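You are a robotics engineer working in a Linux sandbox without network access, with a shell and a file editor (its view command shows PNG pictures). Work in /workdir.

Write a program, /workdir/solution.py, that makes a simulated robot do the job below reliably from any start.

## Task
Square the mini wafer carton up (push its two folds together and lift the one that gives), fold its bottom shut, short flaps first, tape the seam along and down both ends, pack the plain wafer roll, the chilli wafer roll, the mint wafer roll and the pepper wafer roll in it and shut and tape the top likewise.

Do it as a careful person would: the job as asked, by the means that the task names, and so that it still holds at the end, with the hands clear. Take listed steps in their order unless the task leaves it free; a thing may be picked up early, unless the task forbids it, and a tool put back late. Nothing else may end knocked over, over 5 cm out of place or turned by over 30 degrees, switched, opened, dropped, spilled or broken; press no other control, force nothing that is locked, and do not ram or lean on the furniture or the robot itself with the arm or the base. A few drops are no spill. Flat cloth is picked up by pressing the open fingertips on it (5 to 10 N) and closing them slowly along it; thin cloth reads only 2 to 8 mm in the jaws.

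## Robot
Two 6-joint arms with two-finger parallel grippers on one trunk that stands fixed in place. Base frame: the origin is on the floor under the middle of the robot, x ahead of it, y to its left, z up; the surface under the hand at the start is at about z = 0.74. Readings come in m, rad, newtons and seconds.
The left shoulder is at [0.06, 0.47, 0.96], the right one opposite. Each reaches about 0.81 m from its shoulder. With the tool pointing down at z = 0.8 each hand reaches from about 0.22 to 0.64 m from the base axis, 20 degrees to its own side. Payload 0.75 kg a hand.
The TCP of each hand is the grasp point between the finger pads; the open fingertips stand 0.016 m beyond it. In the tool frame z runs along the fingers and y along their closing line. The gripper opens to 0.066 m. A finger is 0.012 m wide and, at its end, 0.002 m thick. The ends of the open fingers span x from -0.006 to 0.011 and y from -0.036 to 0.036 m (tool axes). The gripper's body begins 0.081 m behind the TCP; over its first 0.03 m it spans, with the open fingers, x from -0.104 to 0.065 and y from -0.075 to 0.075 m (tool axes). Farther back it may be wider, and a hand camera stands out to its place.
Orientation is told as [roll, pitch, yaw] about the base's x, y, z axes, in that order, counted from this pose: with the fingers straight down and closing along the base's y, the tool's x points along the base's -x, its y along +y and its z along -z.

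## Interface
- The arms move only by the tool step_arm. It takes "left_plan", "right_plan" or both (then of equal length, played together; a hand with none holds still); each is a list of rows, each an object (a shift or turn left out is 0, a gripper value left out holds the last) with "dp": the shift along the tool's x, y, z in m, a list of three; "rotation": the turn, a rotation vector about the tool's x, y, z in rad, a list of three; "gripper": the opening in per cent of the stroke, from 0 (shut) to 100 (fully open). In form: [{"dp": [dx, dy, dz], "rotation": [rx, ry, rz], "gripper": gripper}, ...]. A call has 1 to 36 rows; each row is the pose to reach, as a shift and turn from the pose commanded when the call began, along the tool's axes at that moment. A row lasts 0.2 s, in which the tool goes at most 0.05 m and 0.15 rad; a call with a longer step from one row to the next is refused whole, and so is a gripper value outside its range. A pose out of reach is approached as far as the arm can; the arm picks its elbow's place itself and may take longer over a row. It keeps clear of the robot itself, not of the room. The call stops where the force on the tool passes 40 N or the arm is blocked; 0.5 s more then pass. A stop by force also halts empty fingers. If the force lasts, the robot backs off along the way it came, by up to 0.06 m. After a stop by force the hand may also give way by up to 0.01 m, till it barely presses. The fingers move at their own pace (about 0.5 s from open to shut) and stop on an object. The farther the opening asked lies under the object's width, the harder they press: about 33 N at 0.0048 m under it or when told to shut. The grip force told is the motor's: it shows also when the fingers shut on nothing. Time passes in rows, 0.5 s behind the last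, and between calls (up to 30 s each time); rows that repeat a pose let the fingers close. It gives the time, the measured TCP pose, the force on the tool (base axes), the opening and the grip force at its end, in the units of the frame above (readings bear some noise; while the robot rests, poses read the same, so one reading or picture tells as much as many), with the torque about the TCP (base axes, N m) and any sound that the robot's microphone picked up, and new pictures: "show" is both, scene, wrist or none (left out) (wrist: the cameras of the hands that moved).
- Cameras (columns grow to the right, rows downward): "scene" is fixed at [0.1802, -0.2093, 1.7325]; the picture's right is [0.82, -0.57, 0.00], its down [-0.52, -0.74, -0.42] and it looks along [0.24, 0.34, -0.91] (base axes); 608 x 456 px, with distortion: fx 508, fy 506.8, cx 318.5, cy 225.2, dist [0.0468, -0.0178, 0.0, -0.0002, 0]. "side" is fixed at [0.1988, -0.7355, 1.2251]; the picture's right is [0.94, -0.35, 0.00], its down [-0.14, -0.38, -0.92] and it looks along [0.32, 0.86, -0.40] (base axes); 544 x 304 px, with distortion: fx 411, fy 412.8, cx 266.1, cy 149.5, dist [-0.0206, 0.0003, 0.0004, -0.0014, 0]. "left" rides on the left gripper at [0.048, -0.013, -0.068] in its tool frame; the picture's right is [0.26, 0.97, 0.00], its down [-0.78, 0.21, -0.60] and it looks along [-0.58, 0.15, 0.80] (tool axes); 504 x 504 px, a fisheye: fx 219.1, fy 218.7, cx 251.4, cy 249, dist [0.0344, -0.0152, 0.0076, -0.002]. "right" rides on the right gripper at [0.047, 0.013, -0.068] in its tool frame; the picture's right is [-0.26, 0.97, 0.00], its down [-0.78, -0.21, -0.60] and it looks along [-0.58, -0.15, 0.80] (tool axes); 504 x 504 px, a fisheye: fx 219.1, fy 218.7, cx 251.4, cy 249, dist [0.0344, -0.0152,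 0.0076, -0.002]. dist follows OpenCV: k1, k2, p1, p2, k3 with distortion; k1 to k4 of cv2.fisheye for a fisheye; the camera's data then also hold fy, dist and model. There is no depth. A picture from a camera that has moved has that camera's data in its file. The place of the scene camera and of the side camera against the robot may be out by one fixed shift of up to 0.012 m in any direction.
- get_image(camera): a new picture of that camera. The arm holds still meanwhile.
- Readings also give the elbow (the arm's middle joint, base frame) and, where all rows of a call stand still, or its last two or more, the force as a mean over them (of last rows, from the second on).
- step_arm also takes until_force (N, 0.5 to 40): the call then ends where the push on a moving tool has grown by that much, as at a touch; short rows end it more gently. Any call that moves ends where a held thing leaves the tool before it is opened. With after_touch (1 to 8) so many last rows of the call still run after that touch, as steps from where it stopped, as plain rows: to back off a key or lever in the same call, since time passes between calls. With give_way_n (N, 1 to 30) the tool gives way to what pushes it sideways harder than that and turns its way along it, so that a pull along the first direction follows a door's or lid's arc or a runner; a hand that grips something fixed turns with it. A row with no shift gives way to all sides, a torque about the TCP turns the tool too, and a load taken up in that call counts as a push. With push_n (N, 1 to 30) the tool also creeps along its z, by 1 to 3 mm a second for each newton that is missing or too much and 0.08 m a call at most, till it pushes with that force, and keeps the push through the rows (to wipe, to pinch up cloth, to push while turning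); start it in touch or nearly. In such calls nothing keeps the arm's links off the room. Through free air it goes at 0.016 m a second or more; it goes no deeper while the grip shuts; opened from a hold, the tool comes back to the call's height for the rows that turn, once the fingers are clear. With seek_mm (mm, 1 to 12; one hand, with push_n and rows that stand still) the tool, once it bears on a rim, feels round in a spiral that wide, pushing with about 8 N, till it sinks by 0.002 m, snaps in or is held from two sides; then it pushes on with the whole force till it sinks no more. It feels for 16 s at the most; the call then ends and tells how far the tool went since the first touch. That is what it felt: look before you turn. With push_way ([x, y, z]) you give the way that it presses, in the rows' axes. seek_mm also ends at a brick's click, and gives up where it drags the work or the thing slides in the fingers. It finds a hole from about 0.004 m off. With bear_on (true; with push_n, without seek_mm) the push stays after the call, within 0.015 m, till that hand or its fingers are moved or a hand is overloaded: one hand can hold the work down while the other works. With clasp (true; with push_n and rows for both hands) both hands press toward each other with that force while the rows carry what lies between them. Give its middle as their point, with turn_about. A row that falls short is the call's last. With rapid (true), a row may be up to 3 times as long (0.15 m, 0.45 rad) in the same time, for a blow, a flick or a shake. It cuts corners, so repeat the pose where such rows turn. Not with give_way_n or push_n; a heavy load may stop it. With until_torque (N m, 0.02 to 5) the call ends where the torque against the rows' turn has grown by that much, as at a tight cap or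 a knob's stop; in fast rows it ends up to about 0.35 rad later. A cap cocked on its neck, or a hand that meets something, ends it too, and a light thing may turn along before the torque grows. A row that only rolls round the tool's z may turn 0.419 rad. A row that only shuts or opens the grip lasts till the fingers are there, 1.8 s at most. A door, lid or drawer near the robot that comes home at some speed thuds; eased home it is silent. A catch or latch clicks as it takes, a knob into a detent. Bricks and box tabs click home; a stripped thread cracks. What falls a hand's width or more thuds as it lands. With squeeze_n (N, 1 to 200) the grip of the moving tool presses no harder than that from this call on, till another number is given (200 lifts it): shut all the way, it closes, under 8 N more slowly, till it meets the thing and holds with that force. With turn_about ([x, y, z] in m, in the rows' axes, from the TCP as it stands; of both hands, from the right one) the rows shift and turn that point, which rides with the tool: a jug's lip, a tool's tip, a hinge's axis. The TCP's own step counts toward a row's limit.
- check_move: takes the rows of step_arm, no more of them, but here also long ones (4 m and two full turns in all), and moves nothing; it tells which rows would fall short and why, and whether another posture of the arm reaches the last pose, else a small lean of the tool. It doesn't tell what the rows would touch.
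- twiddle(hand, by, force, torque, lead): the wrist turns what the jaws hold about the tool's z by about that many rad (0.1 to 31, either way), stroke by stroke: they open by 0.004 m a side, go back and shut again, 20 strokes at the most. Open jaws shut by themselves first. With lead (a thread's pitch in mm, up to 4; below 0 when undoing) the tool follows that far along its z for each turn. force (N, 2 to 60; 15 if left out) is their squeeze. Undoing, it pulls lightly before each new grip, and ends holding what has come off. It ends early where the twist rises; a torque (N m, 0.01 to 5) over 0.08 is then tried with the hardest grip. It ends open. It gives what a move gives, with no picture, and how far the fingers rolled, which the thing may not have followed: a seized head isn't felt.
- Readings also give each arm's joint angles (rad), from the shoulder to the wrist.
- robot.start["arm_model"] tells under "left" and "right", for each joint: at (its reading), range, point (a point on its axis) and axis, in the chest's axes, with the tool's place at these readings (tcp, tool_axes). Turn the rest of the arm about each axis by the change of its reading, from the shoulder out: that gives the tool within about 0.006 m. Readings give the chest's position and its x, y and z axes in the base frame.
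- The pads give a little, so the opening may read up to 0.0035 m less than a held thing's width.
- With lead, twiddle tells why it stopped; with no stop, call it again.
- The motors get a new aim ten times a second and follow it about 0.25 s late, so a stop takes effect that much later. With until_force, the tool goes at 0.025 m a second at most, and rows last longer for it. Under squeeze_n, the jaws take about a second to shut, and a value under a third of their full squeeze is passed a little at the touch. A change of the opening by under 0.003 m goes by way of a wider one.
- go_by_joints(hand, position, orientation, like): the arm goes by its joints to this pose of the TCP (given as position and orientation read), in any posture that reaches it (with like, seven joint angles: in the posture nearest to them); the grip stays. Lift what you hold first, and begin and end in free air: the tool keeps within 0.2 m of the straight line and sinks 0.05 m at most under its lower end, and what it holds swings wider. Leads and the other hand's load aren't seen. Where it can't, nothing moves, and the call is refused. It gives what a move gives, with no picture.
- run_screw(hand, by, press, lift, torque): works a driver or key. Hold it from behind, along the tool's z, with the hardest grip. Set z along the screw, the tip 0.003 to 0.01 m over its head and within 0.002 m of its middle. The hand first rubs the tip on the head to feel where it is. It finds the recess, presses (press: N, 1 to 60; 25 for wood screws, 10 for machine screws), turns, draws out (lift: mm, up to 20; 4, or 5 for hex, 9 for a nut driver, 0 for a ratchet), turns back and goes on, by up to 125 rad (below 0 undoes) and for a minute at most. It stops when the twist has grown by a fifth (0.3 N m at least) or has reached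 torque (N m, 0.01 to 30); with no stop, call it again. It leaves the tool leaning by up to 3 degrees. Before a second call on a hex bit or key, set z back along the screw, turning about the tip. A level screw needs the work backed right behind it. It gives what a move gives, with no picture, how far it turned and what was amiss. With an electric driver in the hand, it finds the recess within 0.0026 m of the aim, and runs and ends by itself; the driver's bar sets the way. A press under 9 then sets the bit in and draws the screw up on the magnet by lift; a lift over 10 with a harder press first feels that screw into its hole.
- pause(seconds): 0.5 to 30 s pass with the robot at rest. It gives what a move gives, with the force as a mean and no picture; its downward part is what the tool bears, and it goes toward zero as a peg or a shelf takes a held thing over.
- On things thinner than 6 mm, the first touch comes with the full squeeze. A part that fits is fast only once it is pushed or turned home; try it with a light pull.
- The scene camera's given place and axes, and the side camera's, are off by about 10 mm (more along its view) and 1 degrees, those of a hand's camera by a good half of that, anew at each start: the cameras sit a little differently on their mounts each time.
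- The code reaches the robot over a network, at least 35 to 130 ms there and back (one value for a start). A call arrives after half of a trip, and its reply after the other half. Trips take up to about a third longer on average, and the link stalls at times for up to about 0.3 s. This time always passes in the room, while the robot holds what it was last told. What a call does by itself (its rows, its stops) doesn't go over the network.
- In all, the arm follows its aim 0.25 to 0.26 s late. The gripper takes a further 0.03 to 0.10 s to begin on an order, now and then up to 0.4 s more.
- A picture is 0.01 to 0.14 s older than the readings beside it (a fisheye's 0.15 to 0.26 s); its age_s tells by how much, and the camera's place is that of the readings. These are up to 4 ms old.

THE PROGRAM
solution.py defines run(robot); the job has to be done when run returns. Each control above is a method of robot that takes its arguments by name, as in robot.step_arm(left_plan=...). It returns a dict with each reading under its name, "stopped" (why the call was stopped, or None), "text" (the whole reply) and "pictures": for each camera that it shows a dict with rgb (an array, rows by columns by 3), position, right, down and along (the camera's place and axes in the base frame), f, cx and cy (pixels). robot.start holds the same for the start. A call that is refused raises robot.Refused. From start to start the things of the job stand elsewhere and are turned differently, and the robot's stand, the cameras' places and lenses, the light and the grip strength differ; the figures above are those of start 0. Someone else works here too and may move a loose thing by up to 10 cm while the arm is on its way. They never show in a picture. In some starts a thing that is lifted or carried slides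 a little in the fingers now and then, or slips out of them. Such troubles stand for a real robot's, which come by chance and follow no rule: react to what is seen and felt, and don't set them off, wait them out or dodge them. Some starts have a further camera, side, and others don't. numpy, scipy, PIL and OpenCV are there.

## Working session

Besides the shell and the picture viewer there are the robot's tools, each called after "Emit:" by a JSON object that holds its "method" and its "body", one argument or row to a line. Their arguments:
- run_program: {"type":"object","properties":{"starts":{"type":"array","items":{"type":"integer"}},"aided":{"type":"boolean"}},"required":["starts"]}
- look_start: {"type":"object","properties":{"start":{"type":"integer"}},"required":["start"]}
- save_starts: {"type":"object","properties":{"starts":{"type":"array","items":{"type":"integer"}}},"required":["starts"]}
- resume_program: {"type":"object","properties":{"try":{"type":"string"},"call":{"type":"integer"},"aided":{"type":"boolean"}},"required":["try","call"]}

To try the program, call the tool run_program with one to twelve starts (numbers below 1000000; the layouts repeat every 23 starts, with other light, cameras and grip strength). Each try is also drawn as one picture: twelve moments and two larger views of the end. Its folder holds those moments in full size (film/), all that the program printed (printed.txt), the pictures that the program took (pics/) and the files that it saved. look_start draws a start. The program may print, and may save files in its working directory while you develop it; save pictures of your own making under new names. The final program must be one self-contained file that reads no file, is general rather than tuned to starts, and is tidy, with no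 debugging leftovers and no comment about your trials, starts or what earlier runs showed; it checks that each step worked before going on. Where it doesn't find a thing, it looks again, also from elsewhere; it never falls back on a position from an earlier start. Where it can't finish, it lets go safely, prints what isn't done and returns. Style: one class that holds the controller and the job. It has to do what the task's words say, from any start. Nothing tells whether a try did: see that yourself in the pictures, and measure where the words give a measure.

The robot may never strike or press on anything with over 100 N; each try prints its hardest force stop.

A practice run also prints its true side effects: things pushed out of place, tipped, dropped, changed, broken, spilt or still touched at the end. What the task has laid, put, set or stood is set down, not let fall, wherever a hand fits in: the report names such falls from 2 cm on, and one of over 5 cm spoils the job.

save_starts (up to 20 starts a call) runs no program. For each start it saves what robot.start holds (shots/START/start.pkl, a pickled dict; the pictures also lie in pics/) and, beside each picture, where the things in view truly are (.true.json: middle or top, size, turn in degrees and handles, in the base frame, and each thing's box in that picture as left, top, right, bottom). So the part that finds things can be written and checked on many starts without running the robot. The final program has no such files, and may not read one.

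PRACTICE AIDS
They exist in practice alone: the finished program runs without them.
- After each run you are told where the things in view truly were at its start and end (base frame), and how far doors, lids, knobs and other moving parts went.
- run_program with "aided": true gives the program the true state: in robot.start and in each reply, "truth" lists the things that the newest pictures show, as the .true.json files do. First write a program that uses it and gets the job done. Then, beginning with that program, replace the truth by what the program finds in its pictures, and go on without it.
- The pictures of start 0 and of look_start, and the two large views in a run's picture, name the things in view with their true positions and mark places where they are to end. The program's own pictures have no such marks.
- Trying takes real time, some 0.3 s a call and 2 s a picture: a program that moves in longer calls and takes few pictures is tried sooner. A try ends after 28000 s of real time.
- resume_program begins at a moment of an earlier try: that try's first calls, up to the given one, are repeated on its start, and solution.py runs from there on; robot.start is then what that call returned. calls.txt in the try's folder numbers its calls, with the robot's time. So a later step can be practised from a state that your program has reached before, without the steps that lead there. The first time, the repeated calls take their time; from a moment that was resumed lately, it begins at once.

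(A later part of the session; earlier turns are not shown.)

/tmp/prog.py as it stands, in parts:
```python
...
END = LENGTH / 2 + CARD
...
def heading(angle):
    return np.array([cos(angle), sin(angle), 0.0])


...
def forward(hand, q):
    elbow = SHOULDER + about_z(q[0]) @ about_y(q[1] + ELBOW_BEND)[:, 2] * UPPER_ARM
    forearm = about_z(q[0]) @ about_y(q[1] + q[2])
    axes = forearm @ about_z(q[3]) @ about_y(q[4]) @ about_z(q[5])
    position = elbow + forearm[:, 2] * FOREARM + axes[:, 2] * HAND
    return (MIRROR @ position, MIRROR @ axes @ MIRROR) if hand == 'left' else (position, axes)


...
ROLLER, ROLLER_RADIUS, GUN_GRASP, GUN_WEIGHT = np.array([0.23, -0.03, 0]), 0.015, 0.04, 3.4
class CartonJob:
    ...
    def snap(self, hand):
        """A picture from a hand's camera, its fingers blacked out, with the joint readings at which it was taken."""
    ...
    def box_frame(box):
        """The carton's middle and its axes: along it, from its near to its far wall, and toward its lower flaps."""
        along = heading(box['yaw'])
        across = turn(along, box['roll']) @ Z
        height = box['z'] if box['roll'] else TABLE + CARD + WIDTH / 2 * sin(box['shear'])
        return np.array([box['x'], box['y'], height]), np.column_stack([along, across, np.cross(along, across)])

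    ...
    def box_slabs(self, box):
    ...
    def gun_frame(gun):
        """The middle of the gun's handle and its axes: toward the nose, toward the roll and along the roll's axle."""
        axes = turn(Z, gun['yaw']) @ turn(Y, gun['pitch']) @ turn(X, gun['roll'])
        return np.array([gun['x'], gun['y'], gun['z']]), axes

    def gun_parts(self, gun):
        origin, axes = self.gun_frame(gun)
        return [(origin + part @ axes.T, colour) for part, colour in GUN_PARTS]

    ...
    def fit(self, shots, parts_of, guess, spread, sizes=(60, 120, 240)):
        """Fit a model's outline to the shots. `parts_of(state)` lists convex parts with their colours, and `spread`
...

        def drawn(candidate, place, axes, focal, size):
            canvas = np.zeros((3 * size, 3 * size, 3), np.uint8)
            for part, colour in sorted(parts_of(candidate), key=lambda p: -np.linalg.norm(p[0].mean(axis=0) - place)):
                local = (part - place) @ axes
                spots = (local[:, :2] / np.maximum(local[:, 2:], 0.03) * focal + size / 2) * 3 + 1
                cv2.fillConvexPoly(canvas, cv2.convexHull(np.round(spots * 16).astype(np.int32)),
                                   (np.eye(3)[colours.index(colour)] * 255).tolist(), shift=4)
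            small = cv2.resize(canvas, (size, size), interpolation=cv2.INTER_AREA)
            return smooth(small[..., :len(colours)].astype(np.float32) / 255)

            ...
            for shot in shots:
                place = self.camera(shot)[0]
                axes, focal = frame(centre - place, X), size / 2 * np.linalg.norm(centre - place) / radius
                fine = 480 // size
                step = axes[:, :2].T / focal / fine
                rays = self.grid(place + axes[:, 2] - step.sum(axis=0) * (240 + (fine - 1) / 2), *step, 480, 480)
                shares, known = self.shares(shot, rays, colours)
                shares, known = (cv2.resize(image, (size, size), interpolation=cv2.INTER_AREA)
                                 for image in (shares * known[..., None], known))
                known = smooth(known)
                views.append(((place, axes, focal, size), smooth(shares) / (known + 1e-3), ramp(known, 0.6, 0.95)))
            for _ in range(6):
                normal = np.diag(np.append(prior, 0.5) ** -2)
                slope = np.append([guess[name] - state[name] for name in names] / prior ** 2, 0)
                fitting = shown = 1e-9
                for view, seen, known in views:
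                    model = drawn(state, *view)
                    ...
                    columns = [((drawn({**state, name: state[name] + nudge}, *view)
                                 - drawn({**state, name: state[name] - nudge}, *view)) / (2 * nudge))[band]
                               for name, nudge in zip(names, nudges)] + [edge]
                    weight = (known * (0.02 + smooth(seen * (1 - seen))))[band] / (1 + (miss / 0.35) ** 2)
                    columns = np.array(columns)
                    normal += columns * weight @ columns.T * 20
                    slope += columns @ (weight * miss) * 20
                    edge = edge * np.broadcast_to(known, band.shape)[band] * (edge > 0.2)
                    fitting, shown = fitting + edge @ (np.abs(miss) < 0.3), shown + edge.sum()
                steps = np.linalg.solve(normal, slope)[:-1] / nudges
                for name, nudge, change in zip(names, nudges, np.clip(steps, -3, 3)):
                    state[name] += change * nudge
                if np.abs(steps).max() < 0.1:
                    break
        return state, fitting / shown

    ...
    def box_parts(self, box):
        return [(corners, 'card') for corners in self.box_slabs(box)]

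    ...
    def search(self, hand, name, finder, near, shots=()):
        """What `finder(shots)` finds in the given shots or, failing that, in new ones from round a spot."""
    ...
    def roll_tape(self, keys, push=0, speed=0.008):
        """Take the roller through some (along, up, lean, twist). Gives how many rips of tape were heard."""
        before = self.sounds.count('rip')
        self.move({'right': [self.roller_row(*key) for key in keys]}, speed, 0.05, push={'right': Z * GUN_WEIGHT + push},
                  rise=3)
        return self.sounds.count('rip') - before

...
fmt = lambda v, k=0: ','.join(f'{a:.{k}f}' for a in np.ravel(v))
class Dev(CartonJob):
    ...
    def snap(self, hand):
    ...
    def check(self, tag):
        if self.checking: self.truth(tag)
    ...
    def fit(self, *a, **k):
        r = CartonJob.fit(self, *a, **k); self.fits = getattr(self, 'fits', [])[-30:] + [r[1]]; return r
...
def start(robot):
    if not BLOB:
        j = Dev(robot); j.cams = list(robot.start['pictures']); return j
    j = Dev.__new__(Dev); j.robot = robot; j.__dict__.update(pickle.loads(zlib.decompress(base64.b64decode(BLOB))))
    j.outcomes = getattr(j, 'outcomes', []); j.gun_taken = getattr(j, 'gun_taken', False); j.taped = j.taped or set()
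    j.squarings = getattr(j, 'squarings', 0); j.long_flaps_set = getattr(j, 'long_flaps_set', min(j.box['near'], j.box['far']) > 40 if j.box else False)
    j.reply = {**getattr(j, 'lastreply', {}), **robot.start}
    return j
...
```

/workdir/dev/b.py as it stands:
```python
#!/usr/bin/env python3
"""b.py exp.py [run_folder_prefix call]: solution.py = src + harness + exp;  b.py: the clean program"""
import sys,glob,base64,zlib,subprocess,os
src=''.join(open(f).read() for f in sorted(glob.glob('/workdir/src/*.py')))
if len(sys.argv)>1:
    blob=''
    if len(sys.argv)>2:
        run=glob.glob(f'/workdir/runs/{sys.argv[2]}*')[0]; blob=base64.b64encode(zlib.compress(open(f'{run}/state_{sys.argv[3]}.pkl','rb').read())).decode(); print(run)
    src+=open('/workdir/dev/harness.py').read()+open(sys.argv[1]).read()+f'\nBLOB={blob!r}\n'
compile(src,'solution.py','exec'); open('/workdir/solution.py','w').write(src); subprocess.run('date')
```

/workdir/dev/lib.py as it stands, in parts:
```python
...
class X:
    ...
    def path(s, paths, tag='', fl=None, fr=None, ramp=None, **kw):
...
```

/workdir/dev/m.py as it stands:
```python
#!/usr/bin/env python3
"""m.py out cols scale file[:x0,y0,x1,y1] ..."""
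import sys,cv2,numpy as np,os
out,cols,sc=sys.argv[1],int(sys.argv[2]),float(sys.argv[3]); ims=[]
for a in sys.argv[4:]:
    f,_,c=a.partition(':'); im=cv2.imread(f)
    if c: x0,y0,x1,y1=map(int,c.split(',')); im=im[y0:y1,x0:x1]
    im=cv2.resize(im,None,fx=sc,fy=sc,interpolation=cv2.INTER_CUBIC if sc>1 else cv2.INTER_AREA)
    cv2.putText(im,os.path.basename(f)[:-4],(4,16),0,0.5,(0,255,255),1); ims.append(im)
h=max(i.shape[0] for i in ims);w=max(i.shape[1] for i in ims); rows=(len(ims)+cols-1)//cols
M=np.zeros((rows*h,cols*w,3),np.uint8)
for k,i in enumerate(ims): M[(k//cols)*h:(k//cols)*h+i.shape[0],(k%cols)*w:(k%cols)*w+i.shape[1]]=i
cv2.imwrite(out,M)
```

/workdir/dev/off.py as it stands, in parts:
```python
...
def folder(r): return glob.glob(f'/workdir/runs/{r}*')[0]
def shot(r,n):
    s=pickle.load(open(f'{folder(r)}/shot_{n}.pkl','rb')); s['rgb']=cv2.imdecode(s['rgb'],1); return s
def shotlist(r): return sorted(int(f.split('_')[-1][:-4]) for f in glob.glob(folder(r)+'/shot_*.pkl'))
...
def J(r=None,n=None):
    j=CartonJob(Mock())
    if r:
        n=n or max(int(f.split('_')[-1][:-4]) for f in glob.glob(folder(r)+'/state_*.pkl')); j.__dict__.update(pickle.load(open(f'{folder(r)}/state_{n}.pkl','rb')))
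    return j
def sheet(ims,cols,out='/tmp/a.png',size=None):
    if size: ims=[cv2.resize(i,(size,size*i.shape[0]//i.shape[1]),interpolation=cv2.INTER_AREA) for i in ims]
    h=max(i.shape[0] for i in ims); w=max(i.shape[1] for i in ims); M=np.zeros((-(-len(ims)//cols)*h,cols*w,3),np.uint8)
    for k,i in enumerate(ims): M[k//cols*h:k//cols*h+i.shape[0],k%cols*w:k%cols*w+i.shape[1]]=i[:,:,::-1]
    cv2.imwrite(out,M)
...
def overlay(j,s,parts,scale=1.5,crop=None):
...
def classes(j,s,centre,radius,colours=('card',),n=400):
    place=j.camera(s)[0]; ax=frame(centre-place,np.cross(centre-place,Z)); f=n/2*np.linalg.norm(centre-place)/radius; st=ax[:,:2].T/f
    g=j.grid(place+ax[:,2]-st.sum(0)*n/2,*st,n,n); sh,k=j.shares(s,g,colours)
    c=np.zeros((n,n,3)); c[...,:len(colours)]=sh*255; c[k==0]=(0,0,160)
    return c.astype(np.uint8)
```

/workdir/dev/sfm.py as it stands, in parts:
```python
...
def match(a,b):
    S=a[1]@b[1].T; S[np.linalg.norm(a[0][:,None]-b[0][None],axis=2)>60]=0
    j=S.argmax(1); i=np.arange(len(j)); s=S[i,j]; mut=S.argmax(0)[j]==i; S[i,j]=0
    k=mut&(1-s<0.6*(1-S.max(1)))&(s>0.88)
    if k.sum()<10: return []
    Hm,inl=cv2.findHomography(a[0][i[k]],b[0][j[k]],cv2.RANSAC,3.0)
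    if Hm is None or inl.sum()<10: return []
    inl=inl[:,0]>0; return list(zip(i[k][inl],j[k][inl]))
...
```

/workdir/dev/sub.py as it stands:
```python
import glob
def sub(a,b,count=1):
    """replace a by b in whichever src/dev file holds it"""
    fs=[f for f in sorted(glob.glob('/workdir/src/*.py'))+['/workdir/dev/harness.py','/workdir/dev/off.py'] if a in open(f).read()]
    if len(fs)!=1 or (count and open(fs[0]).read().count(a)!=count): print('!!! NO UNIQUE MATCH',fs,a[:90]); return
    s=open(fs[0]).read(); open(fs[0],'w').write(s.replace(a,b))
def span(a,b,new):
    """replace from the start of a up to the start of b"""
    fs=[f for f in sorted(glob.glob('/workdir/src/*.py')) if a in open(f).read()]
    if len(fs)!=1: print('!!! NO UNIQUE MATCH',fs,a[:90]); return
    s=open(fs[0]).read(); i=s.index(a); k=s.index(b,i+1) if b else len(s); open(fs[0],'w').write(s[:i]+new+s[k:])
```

View /tmp/a.png

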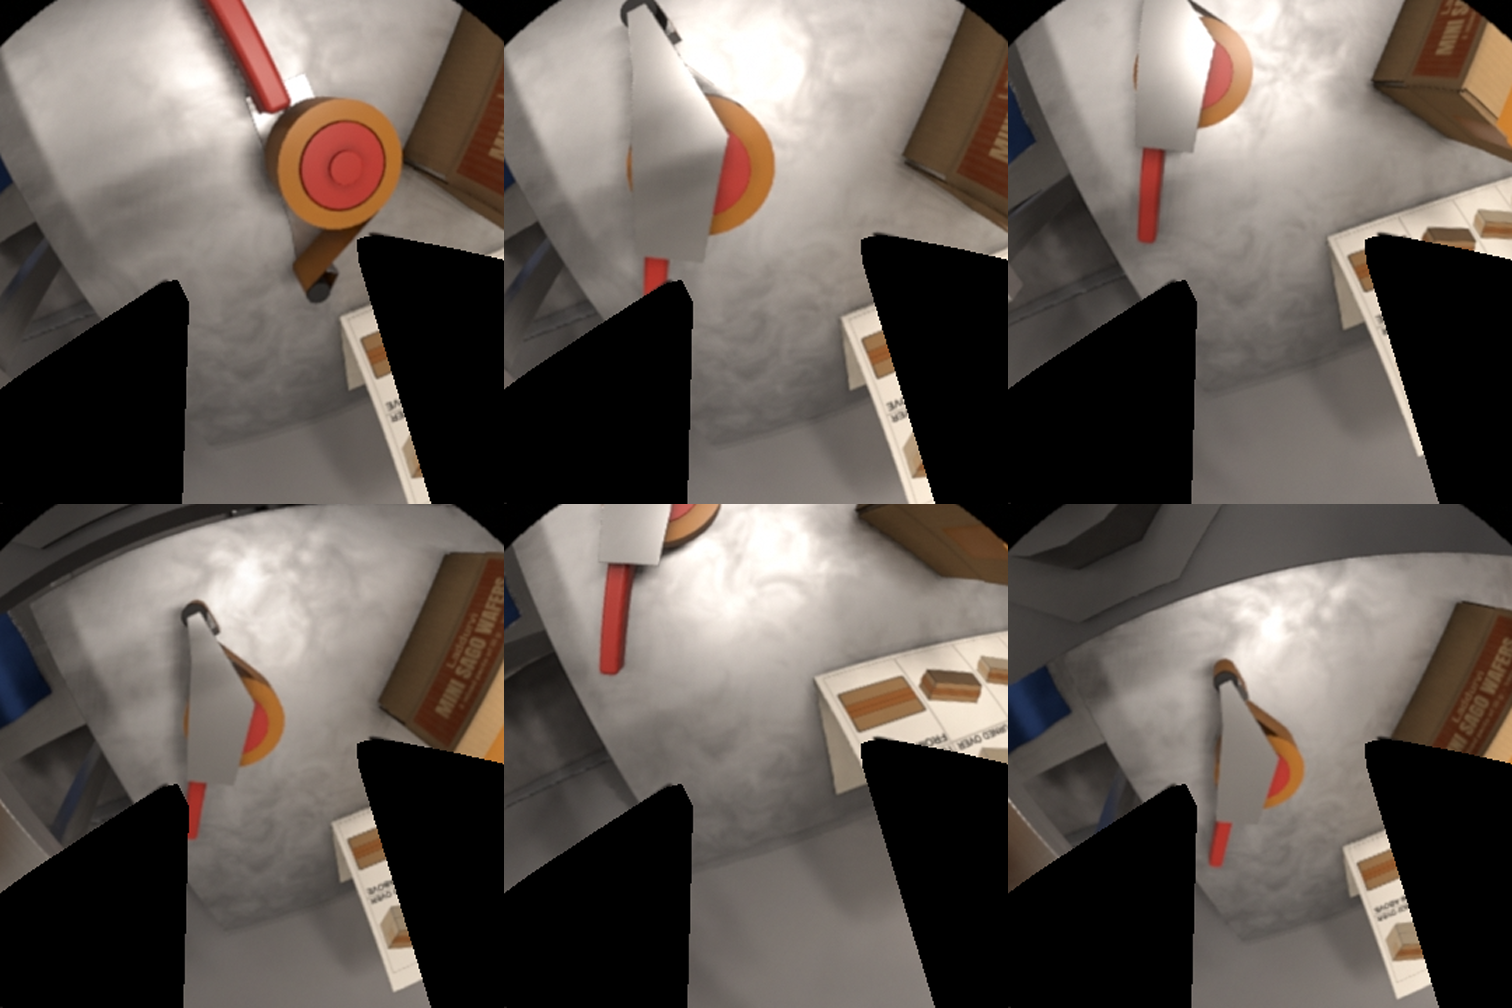

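```bash
cd /workdir; cat > /tmp/a.py <<'EOF'
import sys; sys.path.insert(0,'/workdir/dev')
from off import *
ims=[]
for r,st,ns in (('090_start3',204,(203,204)),('090_start3',227,(225,)),('090_start3',242,(242,)),('090_start5',488,(487,488)),('090_start5',330,(330,)),('090_start5',526,(526,))):
    j=J(r,st)
    for n in ns:
        s=shot(r,n); a=overlay(j,s,j.box_parts(j.box),1.5); k=380/max(a.shape[:2]); ims+=[cv2.resize(a,None,fx=k,fy=k),classes(j,s,j.box_frame(j.box)[0],0.21,n=380)]
        print(r,n,j.fit([s],j.box_parts,j.box,{'x':.02,'y':.02,'yaw':5})[1], j.white)
sheet(ims,4)
EOF
python /tmp/a.py
```

```text
090_start3 203 0.49182764 {'left': array([0.0069, 0.0301]), 'right': array([0.0105, 0.0313])}
090_start3 204 0.7476459 {'left': array([0.0069, 0.0301]), 'right': array([0.0105, 0.0313])}
090_start3 225 0.48148718 {'left': array([0.0069, 0.0301]), 'right': array([0.0105, 0.0313])}
090_start3 242 0.5753692 {'left': array([0.0069, 0.0301]), 'right': array([0.0105, 0.0313])}
090_start5 487 0.5708116 {'left': array([-0.0087,  0.0351]), 'right': array([0.    , 0.0242])}
090_start5 488 0.3565888 {'left': array([-0.0087,  0.0351]), 'right': array([0.    , 0.0242])}
090_start5 330 0.4538028 {'left': array([-0.0087,  0.0351]), 'right': array([0.    , 0.0242])}
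090_start5 526 0.44036412 {'left': array([-0.0087,  0.0351]), 'right': array([0.    , 0.0242])}
```

View /tmp/a.png

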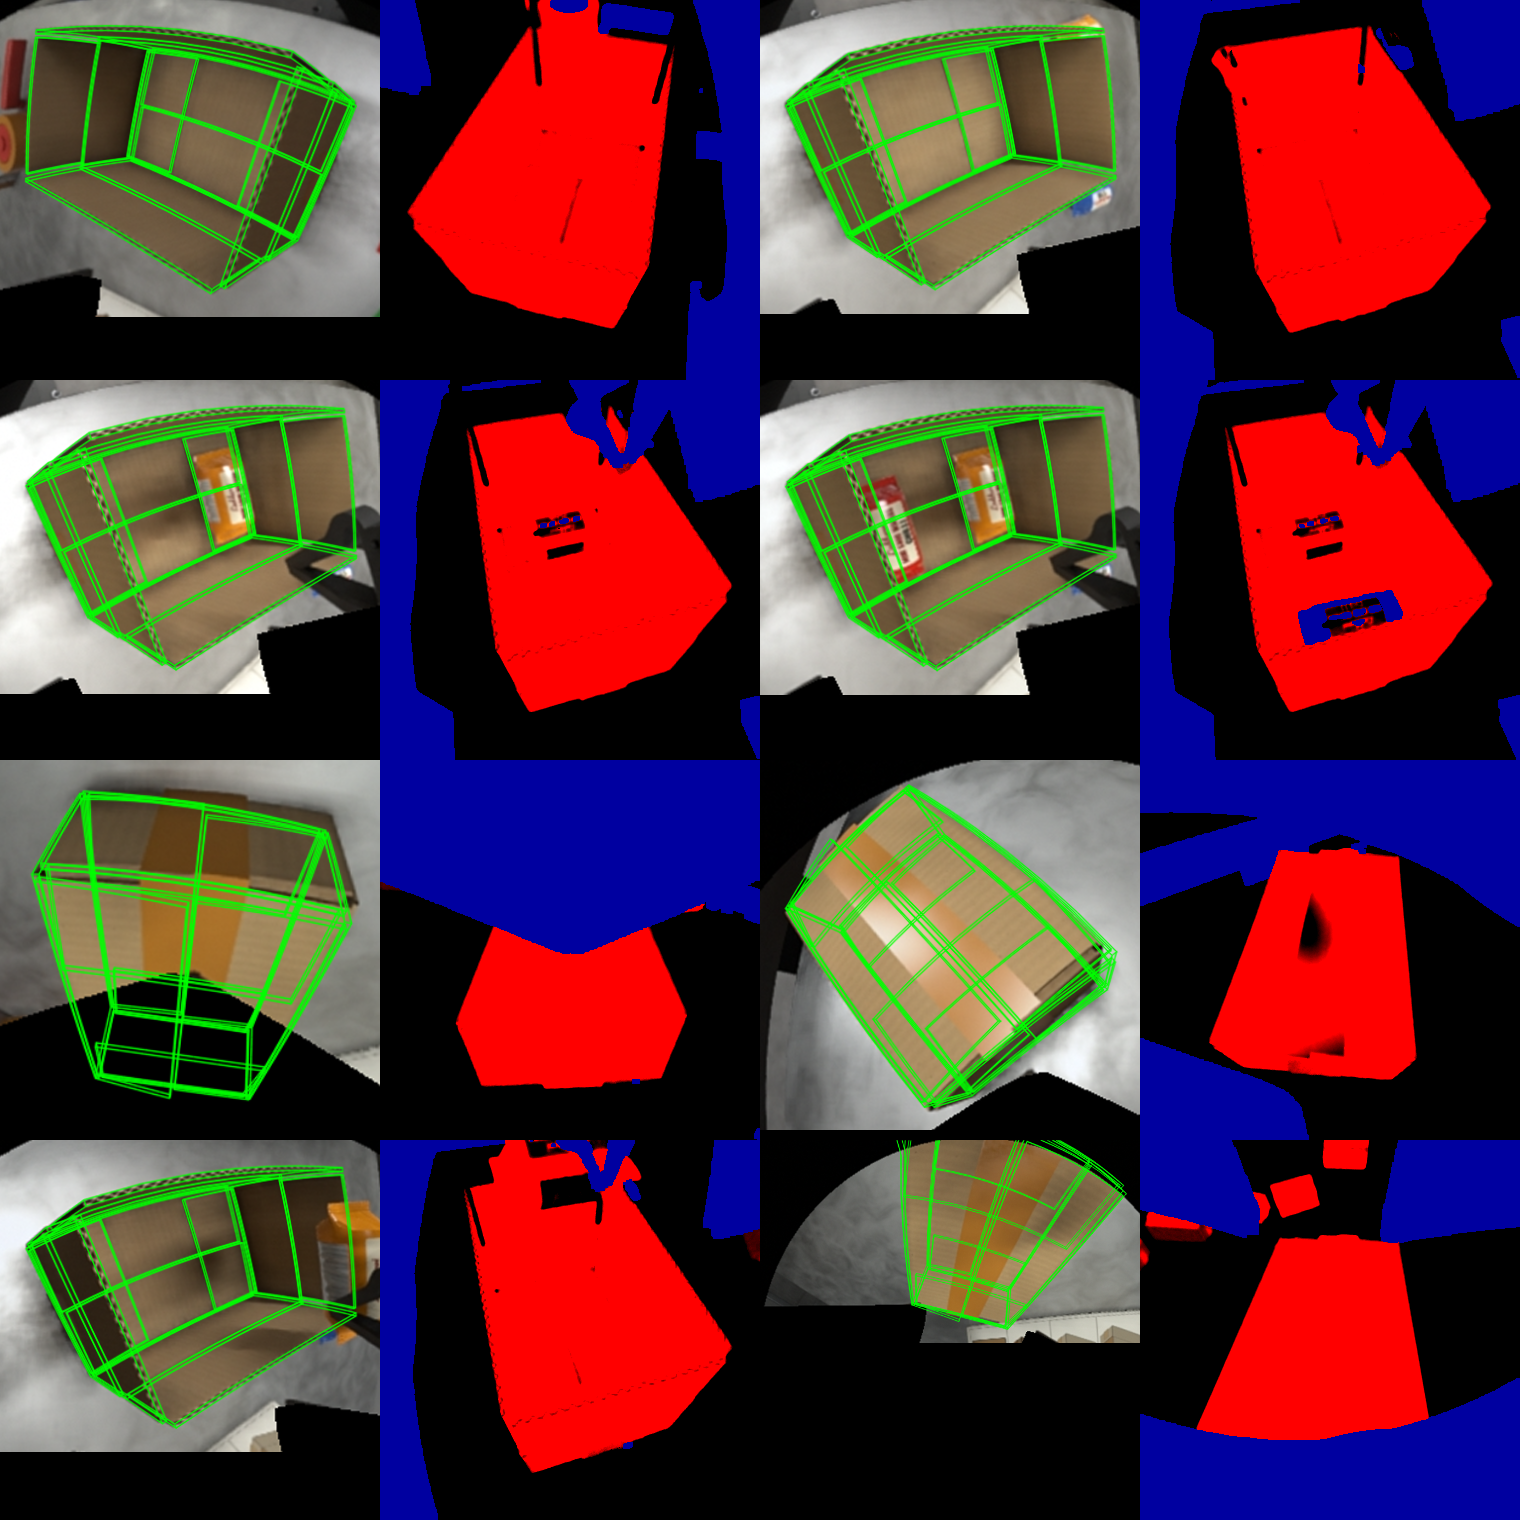

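```bash
cd /workdir; grep " box " runs/090_start5/notes.txt | cut -c1-175 | sed -n '1,40p' | awk '{print $1,$3,$5,$9,$13,$(NF-4),$(NF-2)}' | tr '\n' ';'; cat > /tmp/e.py <<'EOF'
from sub import *
sub('''            small = cv2.resize(canvas, (size, size), interpolation=cv2.INTER_AREA)
''','''            small = cv2.resize(mended(canvas), (size, size), interpolation=cv2.INTER_AREA)
''')
sub('''        def drawn(candidate''','''        def mended(image):
            return cv2.morphologyEx(image, cv2.MORPH_CLOSE, np.ones((len(image) // 100 * 2 + 1,) * 2)).reshape(image.shape)

        def drawn(candidate''')
sub('''for image in (shares * known[..., None], known))''','''for image in (mended(shares) * known[..., None], known))''')
sub('''                    fitting, shown = fitting + edge @ (np.abs(miss) < 0.3), shown + edge.sum()''','''                    fitting, shown = fitting + edge @ (np.abs(miss) < 0.45), shown + edge.sum()''')
EOF
cp -r src /tmp/src_090; PYTHONPATH=dev python /tmp/e.py
cat > /tmp/ev.py <<'EOF'
import sys; sys.path.insert(0,'/workdir/dev')
from off import *
import re
for r in sys.argv[1:]:
    L=shotlist(r)
    for line in open(folder(r)+'/notes.txt'):
        m=re.match(r'#(\d+) (box|approach) (.*)',line)
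        if not m: continue
        n=int(m[1]); 
        if n not in L: continue
        ns=[k for k in (n-1,n) if k in L]; j=J(r,n); shots=[shot(r,k) for k in ns]
        if m[2]=='approach':
            b,f=j.fit(shots,j.box_parts,j.box,{'x':.02,'y':.02,'yaw':5}); moved=np.abs(np.vstack(j.box_slabs(b))-np.vstack(j.box_slabs(j.box))).max()
            print(f'{n}A {m[3].split()[1][:4]}>{f:.2f}/{moved*1000:.0f}',end='; ')
        else:
            j=J(r,max(k for k in range(ns[0]) if os.path.exists(f'{folder(r)}/state_{k}.pkl'))); out=[]
            for g in j.outcomes or [j.box]:
                spread={'x':0.05,'y':0.05,'yaw':15}
                if g['lower']==0 and g['shear']>10: spread['shear']=15
                spread.update({flap:15 for flap in ('near','far') if 10<g[flap]<90})
                b,f=j.fit(shots,j.box_parts,g,spread); out.append(f)
                if len(out)==1: b0=b
            c=re.search(r'c=(-?\d+),(-?\d+)',line)
            print(f"{n}B {re.search(r'fit (\S*)',line)[1]}>{fmt(out,2)}", f"e={b0['x']*1000-int(c[1]):.0f},{b0['y']*1000-int(c[2]):.0f}" if c else '',end='; ')
    print('\n')
EOF
(python /tmp/ev.py 090_start3 > /tmp/o1 &) ; python /tmp/ev.py 090_start5 > /tmp/o2; sleep 5; cat /tmp/o1 /tmp/o2
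```

```text
#38 296,-18 101 2 0.99 c=294,-15,746 -79;#48 350,-58 85 2 1.00,1.00 c=349,-56,746 -94;#67 350,-50 85 2 0.22,0.91,0.95 c=349,-48,746 -94;#88 352,-46 85 2 0.18,1.00,1.00 c=350,-42,746 -95;#109 359,21 84 87 0.85,0.86,0.16 c=356,24,816 -95;#122 370,-43 92 67 0.74,0.20 c=367,-40,854 -88;#131 372,-41 90 87 0.88,0.75,0.70,0.60 c=369,-38,854 -90;#153 376,-41 87 88 0.80,0.72 c=374,-38,854 -93;#162 383,-96 145 89 0.80,0.21 c=380,-92,854 -34;#212 383,-95 145 89 0.72,0.66 c=380,-92,854 -35;#221 378,-36 93 88 0.78,0.16 c=376,-34,854 -87;#239 382,-96 145 89 0.75,0.18 c=380,-92,854 -34;#289 384,-98 145 89 0.76,0.76 c=382,-94,854 -34;#298 378,-36 92 88 0.80,0.17 c=376,-34,854 -87;#317 372,17 91 92 0.60,0.60,0.61,0.60 c=368,20,782 -89;#323 372,17 91 92 0.62,0.62,0.62,0.62 c=368,20,782 -89;#334 371,18 90 92 0.44,0.45,0.45,0.45 c=368,20,782 -89;#346 370,17 90 92 0.38,0.39,0.37,0.37 c=368,20,782 -89;#363 370,16 90 92 0.53,0.54,0.55,0.55 c=368,20,782 -89;#380 370,17 90 92 0.39,0.39,0.40,0.39 c=368,20,782 -89;#397 375,-6 90 92 0.49,0.50,0.50,0.49 c=372,-2,782 -90;#406 377,-0 90 87 0.58,0.57,0.53,0.46 c=374,-2,782 -89;#428 374,-4 89 87 0.63,0.57,0.64,0.52 c=371,-2,782 -90;#437 388,-96 141 87 0.69,0.10,0.68,0.11 c=382,-90,782 -39;#485 388,-94 140 87 0.66,0.69,0.67,0.64 c=382,-89,782 -39;#491 388,-95 140 87 0.70 c=382,-89,782 -39;#497 388,-95 140 87 0.65,0.64,0.63,0.64 c=382,-89,782 -39;#503 388,-95 140 87 0.66,0.66,0.67,0.64 c=382,-89,782 -39;#512 388,-95 140 87 0.64,0.65,0.64,0.65 c=382,-89,782 -39;#528 382,-89 141 87 0.63,0.64,0.63,0.62 c=382,-89,782 -39;#565 390,-97 140 87 0.66,0.65,0.66,0.65 c=385,-92,782 -39;#571 391,-98 141 87 0.68,0.68,0.68,0.69 c=385,-92,782 -39;#577 390,-98 141 87 0.61,0.61,0.61,0.62 c=385,-92,782 -39;#583 390,-98 141 87 0.65,0.64,0.64,0.65 c=385,-92,782 -39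;#592 390,-98 140 87 0.64,0.63,0.65,0.64 c=385,-92,782 -39;#640 392,-101 140 87 0.66,0.66,0.66,0.66 c=387,-96,782 -39;#646 392,-101 141 87 0.65,0.64,0.63,0.66 c=387,-96,782 -39;#652 392,-102 141 87 0.65,0.65,0.66,0.67 c=387,-96,782 -39;#658 392,-100 141 87 0.65,0.65,0.63,0.65 c=387,-96,782 -39;#667 391,-102 141 87 0.60,0.59,0.60,0.60 c=387,-96,782 -39;38B 1.00>1.00 e=1,-1; 41A 1.00>1.00/3; 48B 0.98,0.18>1.00,0.51 e=0,-1; 51A 0.94>0.97/1; 69B 0.87,0.87,0.16>0.95,0.95,0.46 e=-1,-2; 72A 0.85>0.90/1; 82B 0.78,0.22>0.97,0.64 e=2,-1; 85A 0.87>0.94/1; 91B 0.83,0.70,0.71,0.59>0.96,0.87,0.89,0.82 e=1,-0; 94A 0.87>0.97/3; 113B 0.79,0.71>0.89,0.85 e=1,-1; 116A 0.93>0.99/2; 122B 0.81,0.17>0.96,0.49 e=1,-1; 136A 0.82>0.90/3; 170B 0.74,0.70>0.93,0.89 e=1,-1; 173A 0.76>0.94/1; 179B 0.84,0.17>0.94,0.50 e=1,-0; 188A 0.77>0.91/0; 198B 0.64,0.63,0.64,0.64>0.93 e=1,-1; 204B 0.63,0.64,0.64,0.65>0.96 e=1,-0; 211A 0.33>0.91/1; 215B 0.31,0.31,0.31,0.31>0.94 e=1,-1; 217A 0.76>0.94/1; 227B 0.48,0.48,0.48,0.48>1.00 e=1,-1; 234A 0.83>0.97/0; 242B 0.57,0.58,0.57,0.58>0.99 e=1,-1; 249A 0.57>0.97/0; 257B 0.76>0.99 e=1,-0; 264A 0.49>0.97/1; 266B 0.58,0.58,0.56,0.57>0.97 e=1,-1; 268A 0.51>0.97/0; 276B 0.58,0.58,0.58,0.58>0.98 e=1,-2; 279A 0.82>0.94/2; 285B 0.68,0.73,0.73,0.65>0.88,0.94,0.93,0.88 e=1,2; 288A 0.74>0.93/0; 294B 0.64,0.75,0.83,0.75>0.88,0.94,0.98,0.94 e=2,1; 297A 0.73>0.86/2; 316B 0.92,0.81>1.00,0.93 e=0,-1; 319A 0.83>0.97/1; 325B 0.92,0.10>0.98,0.43 e=1,-1; 339A 1.00>1.00/3; 372B 0.78,0.77>0.95,0.92 e=2,-1; 375A 0.69>0.94/1; 381B 0.86,0.12>0.97,0.45 e=2,-0; 

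38B 0.99>1.00 e=1,-3; 41A 0.92>0.97/5; 48B 1.00,1.00>1.00,1.00 e=1,-3; 51A 0.90>0.97/0; 67B 0.22,0.91,0.95>0.56,1.00,1.00 e=24,58; 70A 0.89>0.98/1; 88B 0.18,1.00,1.00>0.61,1.00,1.00 e=22,51; 91A 0.92>0.98/1; 109B 0.85,0.86,0.16>0.96,0.96,0.47 e=3,-3; 112A 0.79>0.88/3; 122B 0.74,0.20>0.96,0.50 e=3,-3; 125A 0.87>0.95/0; 131B 0.88,0.75,0.70,0.60>0.96,0.89,0.87,0.80 e=2,-3; 134A 0.63>0.85/2; 153B 0.80,0.72>0.93,0.87 e=2,-3; 156A 0.80>0.95/1; 162B 0.80,0.21>0.97,0.53 e=3,-4; 176A 0.72>0.96/2; 212B 0.72,0.66>0.93,0.87 e=3,-3; 215A 0.66>0.90/2; 221B 0.78,0.16>0.95,0.51 e=2,-2; 233A 0.87>0.99/1; 239B 0.75,0.18>0.93,0.49 e=2,-4; 253A 0.56>0.89/11; 289B 0.76,0.76>0.93,0.93 e=2,-4; 292A 0.70>0.91/2; 298B 0.80,0.17>0.95,0.50 e=2,-2; 307A 0.81>0.91/2; 317B 0.60,0.60,0.61,0.60>0.95 e=3,-3; 323B 0.62,0.62,0.62,0.62>0.94 e=3,-3; 330A 0.45>0.92/1; 334B 0.44,0.45,0.45,0.45>0.95 e=3,-2; 336A 0.82>0.95/0; 346B 0.38,0.39,0.37,0.37>1.00 e=2,-3; 353A 0.93>1.00/2; 363B 0.53,0.54,0.55,0.55>0.99 e=2,-3; 370A 0.92>0.99/1; 380B 0.39,0.39,0.40,0.39>0.99 e=3,-3; 387A 0.87>0.97/0; 397B 0.49,0.50,0.50,0.49>0.99 e=3,-3; 400A 0.67>0.91/1; 406B 0.58,0.57,0.53,0.46>0.86,0.92,0.88,0.85 e=3,2; 409A 0.55>0.80/3; 428B 0.63,0.57,0.64,0.52>0.88,0.83 e=3,-2; 431A 0.56>0.84/3; 437B 0.69,0.10,0.68,0.11>0.89,0.44 e=6,-6; 451A 0.57>0.89/8; 485B 0.66,0.69,0.67,0.64>0.87,0.86 e=6,-5; 488A 0.48>0.77/10; 491B 0.70>0.87 e=6,-6; 494A 0.49>0.76/10; 497B 0.65,0.64,0.63,0.64>0.87 e=6,-6; 500A 0.48>0.77/10; 503B 0.66,0.66,0.67,0.64>0.87 e=6,-6; 512B 0.64,0.65,0.64,0.65>0.86 e=6,-6; 526A 0.44>0.89/3; 528B 0.63,0.64,0.63,0.62>0.88 e=0,-0; 530A 0.58>0.90/5; 565B 0.66,0.65,0.66,0.65>0.85,0.85 e=5,-6; 568A 0.47>0.77/9; 571B 0.68,0.68,0.68,0.69>0.87 e=6,-6; 574A 0.48>0.77/11; 577B 0.61,0.61,0.61,0.62>0.86 e=5,-6; 580A 0.48>0.77/10;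 583B 0.65,0.64,0.64,0.65>0.86 e=5,-6; 592B 0.64,0.63,0.65,0.64>0.86 e=5,-6; 606A 0.54>0.90/8; 640B 0.66,0.66,0.66,0.66>0.87,0.87 e=5,-5; 643A 0.47>0.77/10; 646B 0.65,0.64,0.63,0.66>0.86 e=5,-5; 649A 0.48>0.76/10; 652B 0.65,0.65,0.66,0.67>0.87 e=5,-6; 655A 0.48>0.76/10; 658B 0.65,0.65,0.63,0.65>0.86 e=4,-4; 667B 0.60,0.59,0.60,0.60>0.85 e=4,-6; 681A 0.41>0.89/8; 683B 0.60,0.59,0.59,0.58>0.87 e=-1,-1; 685A 0.51>0.91/10; 720B 0.64,0.64,0.64,0.64>0.86,0.86 e=5,-6; 723A 0.50>0.79/9; 729B 0.58,0.09,0.57,0.08>0.86,0.44 e=2,0; 
```

```bash
cd /workdir; for r in "6 14[1-9]\|15[0-9]\|16[0-2]" "6 21[9]\|22[0-9]\|23[0-9]" "5 18[1-9]\|19[0-9]\|20[01]"; do set -- $r; echo start $1; grep "^#\($2\) " runs/090_start$1/moves.txt | cut -c1-110; done; grep -A3 "^#12[02] box" runs/090_start6/notes.txt | cut -c1-170;  grep "^#1[78][0-9] box" runs/090_start6/notes.txt | cut -c1-170
```

```text
start 6
#141 tape_seam |r 570,-203,1028 e=0,0,-6 F=6,3,-4 g=22/17 
#142 tape_seam |r 554,-190,1029 e=-3,5,-5 F=7,0,-4 g=22/17 
#143 tape_seam |r 554,-190,1033 e=-3,4,-3 F=3,-2,-7 g=23/18 
#144 tape_seam |r 554,-189,1035 e=-3,5,-3 F=3,-2,-7 g=23/20 
#145 tape_seam |r 555,-191,1036 e=-3,3,-3 F=4,-2,-7 g=24/20 heard: rip
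#146 tape_seam |r 555,-191,1065 e=-2,4,-4 F=4,-3,-7 g=24/19 heard: rip
#147 tape_seam |r 541,-182,1095 e=2,-1,-7 F=7,2,-2 g=22/18 
#149 tape_seam |r 541,-186,1090 e=2,-7,-1 F=7,-1,6 g=22/18 heard: rip
#150 tape_seam |r 431,-103,1094 e=-0,-2,-5 F=4,1,4 g=22/17 heard: rip, rip, rip
#151 hold_edge |l 332,-59,945 e=-2,0,-3 F=2,-4,-0 g=33/0 
#152 hold_edge |l 333,20,977 e=-1,-1,-2 F=2,-5,1 g=0/15 
#153 hold_edge |l 415,-47,914 e=-1,1,-3 F=-4,5,1 g=0/14 
#154 hold_edge |l 415,-48,900 e=-1,0,-1 F=4,-1,21 g=0/14 
#155 tape_seam |r 253,29,1086 e=-3,2,-8 F=-0,-1,-3 g=22/16 heard: rip, rip, rip, rip
#156 tape_seam |r 149,105,994 e=-2,-0,-1 F=1,-5,-4 g=22/16 
#157 tape_seam |r 174,89,991 e=8,-4,-4 F=-2,7,-4 g=22/18 
#158 tape_seam |r 177,87,990 e=7,-3,-5 F=-2,7,-6 g=23/18 
#159 tape_seam |r 181,84,990 e=7,-3,-5 F=-2,6,-5 g=23/18 
#160 tape_seam |r 183,81,967 e=5,-4,-2 F=-2,2,-2 g=23/20 
#161 tape_seam |r 152,104,1017 e=-1,2,-2 F=-1,2,-6 g=23/19 heard: snap
#162 tape_seam |r 153,104,1039 e=-0,1,-3 F=-1,2,-5 g=23/19 
start 6
#219 tape_seam |r 570,-203,1029 e=-0,2,-6 F=7,1,-4 g=22/17 
#220 tape_seam |r 555,-190,1029 e=-3,6,-5 F=8,1,-3 g=22/17 
#221 tape_seam |r 555,-189,1036 e=-3,6,-1 F=5,-1,-5 g=23/19 
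#222 tape_seam |r 555,-190,1036 e=-3,6,-1 F=5,-1,-6 g=23/20 
#223 tape_seam |r 556,-193,1036 e=-2,3,-2 F=6,-1,-6 g=24/20 
#224 tape_seam |r 558,-195,1037 e=-1,1,-3 F=4,-3,-7 g=24/19 heard: rip
#225 tape_seam |r 558,-194,1066 e=0,2,-3 F=6,-2,-7 g=24/20 heard: rip
#226 tape_seam |r 541,-181,1097 e=1,1,-6 F=5,2,-3 g=23/18 
#228 tape_seam |r 541,-186,1088 e=3,-7,-3 F=7,-1,3 g=23/18 heard: rip
#229 tape_seam |r 430,-101,1093 e=-1,-1,-6 F=4,2,3 g=22/20 heard: snap
#230 hold_edge |l 334,-60,948 e=-1,0,-1 F=2,-6,-1 g=33/0 
#231 hold_edge |l 334,19,978 e=-0,-1,-1 F=2,-5,-0 g=0/15 
#232 hold_edge |l 418,-49,914 e=0,0,-2 F=-4,4,-0 g=0/15 
#233 hold_edge |l 416,-50,900 e=-1,-0,-1 F=3,-3,23 g=0/14 
#234 tape_seam |r 253,29,1079 e=-3,0,-13 F=1,-5,-6 g=22/19 
#235 tape_seam |r 151,106,991 e=-2,0,-2 F=2,-6,-4 g=22/19 
#236 tape_seam |r 177,90,987 e=9,-5,-5 F=-0,7,-6 g=22/19 
#237 tape_seam |r 179,88,988 e=7,-4,-5 F=-1,3,-7 g=22/19 
#238 tape_seam |r 183,85,988 e=7,-4,-5 F=-2,7,-6 g=22/19 
#239 tape_seam |r 188,82,965 e=8,-3,-2 F=-2,1,-3 g=22/19 
start 5
#181 tape_seam |r 570,-206,1033 e=1,1,-5 F=7,1,-3 g=22/27 
#182 tape_seam |r 554,-196,1034 e=-3,2,-4 F=9,1,-3 g=22/27 
#183 tape_seam |r 555,-196,1039 e=-2,3,-1 F=2,-3,-7 g=22/27 
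#184 tape_seam |r 555,-196,1040 e=-2,2,-1 F=3,-2,-6 g=23/27 heard: rip
#185 tape_seam |r 555,-196,1072 e=-1,2,-1 F=-1,-3,-8 g=23/27 heard: rip
#186 tape_seam |r 539,-184,1102 e=1,1,-4 F=6,1,-2 g=22/26 
#188 tape_seam |r 536,-184,1089 e=-1,-0,-5 F=6,2,3 g=22/26 heard: rip
#189 tape_seam |r 428,-109,1098 e=0,-2,-4 F=4,1,4 g=22/26 heard: rip, rip, rip
#190 hold_edge |l 334,-61,947 e=1,0,-2 F=2,-4,-0 g=33/0 
#191 hold_edge |l 333,21,977 e=-1,2,-1 F=1,-5,1 g=0/22 
#192 hold_edge |l 417,-49,914 e=1,-1,-3 F=-3,3,1 g=0/22 
#193 hold_edge |l 414,-47,895 e=-2,1,-5 F=2,-2,20 g=0/21 
#194 tape_seam |r 250,18,1093 e=0,-0,-4 F=-0,-6,0 g=22/26 heard: rip, rip, rip
#195 tape_seam |r 141,95,994 e=-0,1,-3 F=2,-6,-5 g=22/27 
#196 tape_seam |r 159,81,993 e=2,-2,-4 F=-4,9,-4 g=22/27 
#197 tape_seam |r 162,79,994 e=2,-2,-3 F=-5,9,-5 g=23/27 
#198 tape_seam |r 166,76,992 e=2,-2,-4 F=-5,9,-4 g=23/27 heard: rip
#199 tape_seam |r 167,74,969 e=-2,-1,-1 F=-6,4,-2 g=23/27 
#200 tape_seam |r 143,93,1019 e=-1,1,-3 F=-1,2,-5 g=23/27 
#201 tape_seam |r 144,92,1042 e=0,0,-2 F=0,0,-6 g=23/27 heard: snap
#122 box 382,-95 yaw 144 roll 90 sh 89 fl 49,47,87,87 fit 0.63,0.18,0.63,0.13 || wall 89 bot 52/52/88/88 top 0/1/-0/-0 c=383,-94,854 yaw -36 tilt 90
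#126 gun 0.002 0.940
#133 held 0.887 0.141 0.030 0.139 -48.139 0.066 179.125
#136 approach 0.003 0.720
#173 box 382,-96 yaw 144 roll 90 sh 88 fl 75,46,87,87 fit 0.56,0.61,0.59,0.61 || wall 89 bot 90/90/90/90 top 1/0/-0/? c=382,-95,854 yaw -36 tilt 90
#182 box 383,-37 yaw 92 roll 90 sh 88 fl 75,78,87,87 fit 0.63,0.20,0.63,0.21 || wall 89 bot 90/90/90/90 top ?/0/-0/-0 c=382,-37,854 yaw -88 tilt 90
```

```bash
cd /workdir; cat > dev/x.py <<'EOF'
def run(robot):
    j=start(robot); j.verbose=True; ahead, wall = heading(j.box['yaw']), END + ROLLER_RADIUS
    def see(t):
        j.check(t); keep=j.held
        s=j.snap('right'); position, axes = forward('right', s['q'] + j.offset['right'])
        h,f=j.fit([s],lambda gun:[(position + part @ axes.T, c) for part, c in j.gun_parts(gun)[1:]],j.held,{'x':.01,'z':.01,'pitch':8,'y':.004,'yaw':6,'roll':6})
        o,A=j.gun_frame(h); print('   held',f'{f:.2f}',fmt((o+A@ROLLER)*1000),fmt([h['pitch'],h['yaw'],h['roll']],1))
    try:
        see('top')
        j.roll_tape([(END + 0.005, 0.027, 25), (wall + 0.008, 0.02, 55), (wall + 0.012, -0.012, 63)]); see('over')
        for depth in (0.007, 0.017, 0.027):
            j.roll_tape([(wall - depth, -0.012, 63)], -ahead * 5, 0.004); see(depth)
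        j.roll_tape([(wall - depth, -0.038, 63)], -ahead * 5, 0.004); see('down')
    except RuntimeError as e: print('FAILED',e)
EOF
python dev/b.py dev/x.py 090_start6 155
```

```text
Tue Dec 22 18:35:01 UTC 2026
/workdir/runs/090_start6
```

Emit:
{"method": "resume_program", "body": {
  "try": "090_start6",
  "call": 155,
  "aided": true
}}

```text
start 6: the program ran to its end; ended at 372 s after 23 calls; force stops 0; side effects: mixed case back bottom is still touched; tape gun is still touched; picture: runs/091_start6/film.png
truly, at the start (base frame, m): mini wafer carton middle [0.478, 0.049, 0.742], turned -107.0 degrees; plain wafer roll middle [0.341, 0.245, 0.765], turned -95.0 degrees; mini wafer carton inside top [0.445, 0.059, 0.816], turned -107.0 degrees; chilli wafer roll middle [0.451, 0.276, 0.765], turned -87.0 degrees; mint wafer roll middle [0.522, 0.27, 0.765], turned -89.0 degrees; pepper wafer roll middle [0.626, 0.236, 0.765], turned -108.0 degrees; mini wafer carton back bottom flap middle [0.361, -0.066, 0.751], turned to 0.0 degrees (shut 90.0, open 0.0); mini wafer carton back wall middle [0.435, -0.089, 0.751], turned to 178.0 degrees (shut 90.0, open 0.0); mini wafer carton front bottom flap middle [0.404, 0.072, 0.742], turned to 0.0 degrees (shut 90.0, open 0.0); mini wafer carton left bottom flap middle [0.422, 0.116, 0.748], turned to 0.0 degrees (shut 90.0, open 0.0); mini wafer carton back top flap middle [0.509, -0.112, 0.751], turned to 0.0 degrees (shut 90.0, open 0.0); mini wafer carton left wall middle [0.492, 0.095, 0.748], turned to 2.0 degrees (shut 90.0, open 0.0); mini wafer carton front top flap middle [0.552, 0.026, 0.742], turned to 0.0 degrees (shut 90.0, open 0.0); mini wafer carton left top flap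 middle [0.563, 0.073, 0.748], turned to 0.0 degrees (shut 90.0, open 0.0); red tape gun middle [0.484, -0.376, 0.769], turned 10.0 degrees
truly, at the end (base frame, m): mini wafer carton middle [0.338, -0.154, 0.854], turned -36.0 degrees; plain wafer roll middle [0.341, 0.245, 0.765], turned -95.0 degrees; mini wafer carton inside top [0.381, -0.094, 0.889], turned -36.0 degrees; chilli wafer roll middle [0.451, 0.276, 0.765], turned -87.0 degrees; mint wafer roll middle [0.522, 0.27, 0.765], turned -89.0 degrees; pepper wafer roll middle [0.626, 0.236, 0.765], turned -108.0 degrees; mini wafer carton back bottom flap middle [0.405, -0.066, 0.894], turned to 90.3 degrees (shut 90.0, open 0.0); mini wafer carton back wall middle [0.427, -0.036, 0.854], turned to 91.2 degrees (shut 90.0, open 0.0); red tape gun middle [0.201, 0.024, 0.947], turned -47.0 degrees; mini wafer carton left bottom flap middle [0.313, -0.046, 0.891], turned to 90.0 degrees (shut 90.0, open 0.0); mini wafer carton front bottom flap middle [0.359, -0.124, 0.894], turned to 90.2 degrees (shut 90.0, open 0.0); mini wafer carton right bottom flap middle [0.451, -0.144, 0.891], turned to 90.0 degrees (shut 90.0, open 0.0); mini wafer carton back top flap middle [0.427, -0.036, 0.776], turned to 0.2 degrees (shut 90.0, open 0.0); mini wafer carton left wall middle [0.284, -0.023, 0.854], turned to 88.8 degrees (shut 90.0, open 0.0); mini wafer carton right wall middle [0.481, -0.166, 0.854], turned to 88.8 degrees (shut 90.0, open 0.0); mini wafer carton left top flap middle [0.284, -0.023, 0.78], turned to -0.0 degrees (shut 90.0, open 0.0)
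truly, parts that move: mini wafer carton back bottom flap turns from 90 (shut) to 0 (open) degrees: 0 at the start, 0 to 90.3 on the way, 90.3 at the end; mini wafer carton back wall turns from 90 (shut) to 0 (open) degrees: 178 at the start, 45 to 178 on the way, 91.2 at the end; mini wafer carton front bottom flap turns from 90 (shut) to 0 (open) degrees: 0 at the start, 0 to 90.3 on the way, 90.2 at the end; mini wafer carton left bottom flap turns from 90 (shut) to 0 (open) degrees: 0 at the start, 0 to 107 on the way, 90 at the end; mini wafer carton back top flap turns from 90 (shut) to 0 (open) degrees: 0 at the start, -1.7 to 2.9 on the way, 0.2 at the end; mini wafer carton left wall turns from 90 (shut) to 0 (open) degrees: 2 at the start, 2 to 135 on the way, 88.8 at the end; mini wafer carton front top flap turns from 90 (shut) to 0 (open) degrees: 0 at the start, -1.6 to 3.1 on the way, 1.2 at the end; mini wafer carton left top flap turns from 90 (shut) to 0 (open) degrees: 0 at the start, 0 to 0 on the way, -0 at the end
#157 top wall 89 bot 90/90/90/90 top ?/0/-0/? c=382,-95,854 yaw -36 tilt 90 roller 134,10,7 est 121,4,9 g=21.9/16
   held 0.87 142,40,133 -47.3,7.4,174.1
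#159 run |r 149,105,994 e=-2,0,-1 F=0,-1,-3 g=22/17 
#161 over wall 89 bot 90/90/90/90 top ?/0/-0/? c=382,-95,854 yaw -36 tilt 90 roller 165,5,-25 est 155,1,-17 g=21.5/17
   held 0.89 147,32,137 -46.8,1.6,178.5
#163 run |r 174,89,989 e=8,-4,-5 F=-2,8,-6 g=22/17 
#165 0.007 wall 89 bot 90/90/90/90 top ?/0/-0/? c=382,-95,854 yaw -36 tilt 90 roller 138,9,-33 est 125,3,-20 g=22.2/17
   held 0.88 146,40,136 -46.4,5.4,176.8
#167 run |r 181,84,989 e=7,-4,-6 F=-3,7,-5 g=23/19 
#169 0.017 wall 89 bot 90/90/90/90 top ?/0/-0/? c=382,-95,854 yaw -36 tilt 90 roller 141,21,-42 est 116,3,-20 g=22.7/19
   held 0.87 152,53,124 -41.7,9.4,177.8
#171 run |r 185,79,991 e=3,-2,-4 F=-5,9,-5 g=24/20 
#173 0.027 wall 89 bot 90/90/90/90 top ?/0/-0/? c=382,-95,854 yaw -36 tilt 90 roller 142,28,-47 est 111,3,-20 g=23.5/20
   held 0.86 155,59,117 -38.9,10.9,179.5
#175 run |r 187,78,966 e=5,-3,-3 F=-2,1,-2 g=24/20 
#177 down wall 89 bot 90/90/90/90 top ?/0/-0/? c=382,-95,854 yaw -36 tilt 90 roller 144,34,-72 est 109,3,-45 g=23.8/20
   held 0.85 157,60,114 -37.3,11.0,181.4
```

```bash
cd /workdir; ls runs/091_start6/pics | tr '\n' ' '; P=runs/091_start6/pics; python dev/m.py /tmp/a.png 3 1.0 $(ls $P/*right.png | sed -n '2p;3p;6p') $(ls $P/*side.png | sed -n '2p;3p;6p'); grep -h "down wall\|top wall\|up wall\|half wall" runs/08[0-7]*/printed.txt | sed 's/wall.*roller/roller/' | head -20
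```

```text
190_scene.json 190_scene.png 191_side.json 191_side.png 192_right.json 192_right.png 194_scene.json 194_scene.png 195_side.json 195_side.png 196_right.json 196_right.png 198_scene.json 198_scene.png 199_side.json 199_side.png 200_right.json 200_right.png 202_scene.json 202_scene.png 203_side.json 203_side.png 204_right.json 204_right.png 206_scene.json 206_scene.png 207_side.json 207_side.png 208_right.json 208_right.png 210_scene.json 210_scene.png 211_side.json 211_side.png 212_right.json 212_right.png #158 up roller -147,2,-8 est -120,-4,-3 g=22.5/33
#164 half roller -19,7,16 est -15,4,12 g=21.8/33
#171 top roller 113,5,17 est 115,4,14 g=21.8/33
#177 down roller 133,7,-59 est 126,4,-48 g=22.4/33
```

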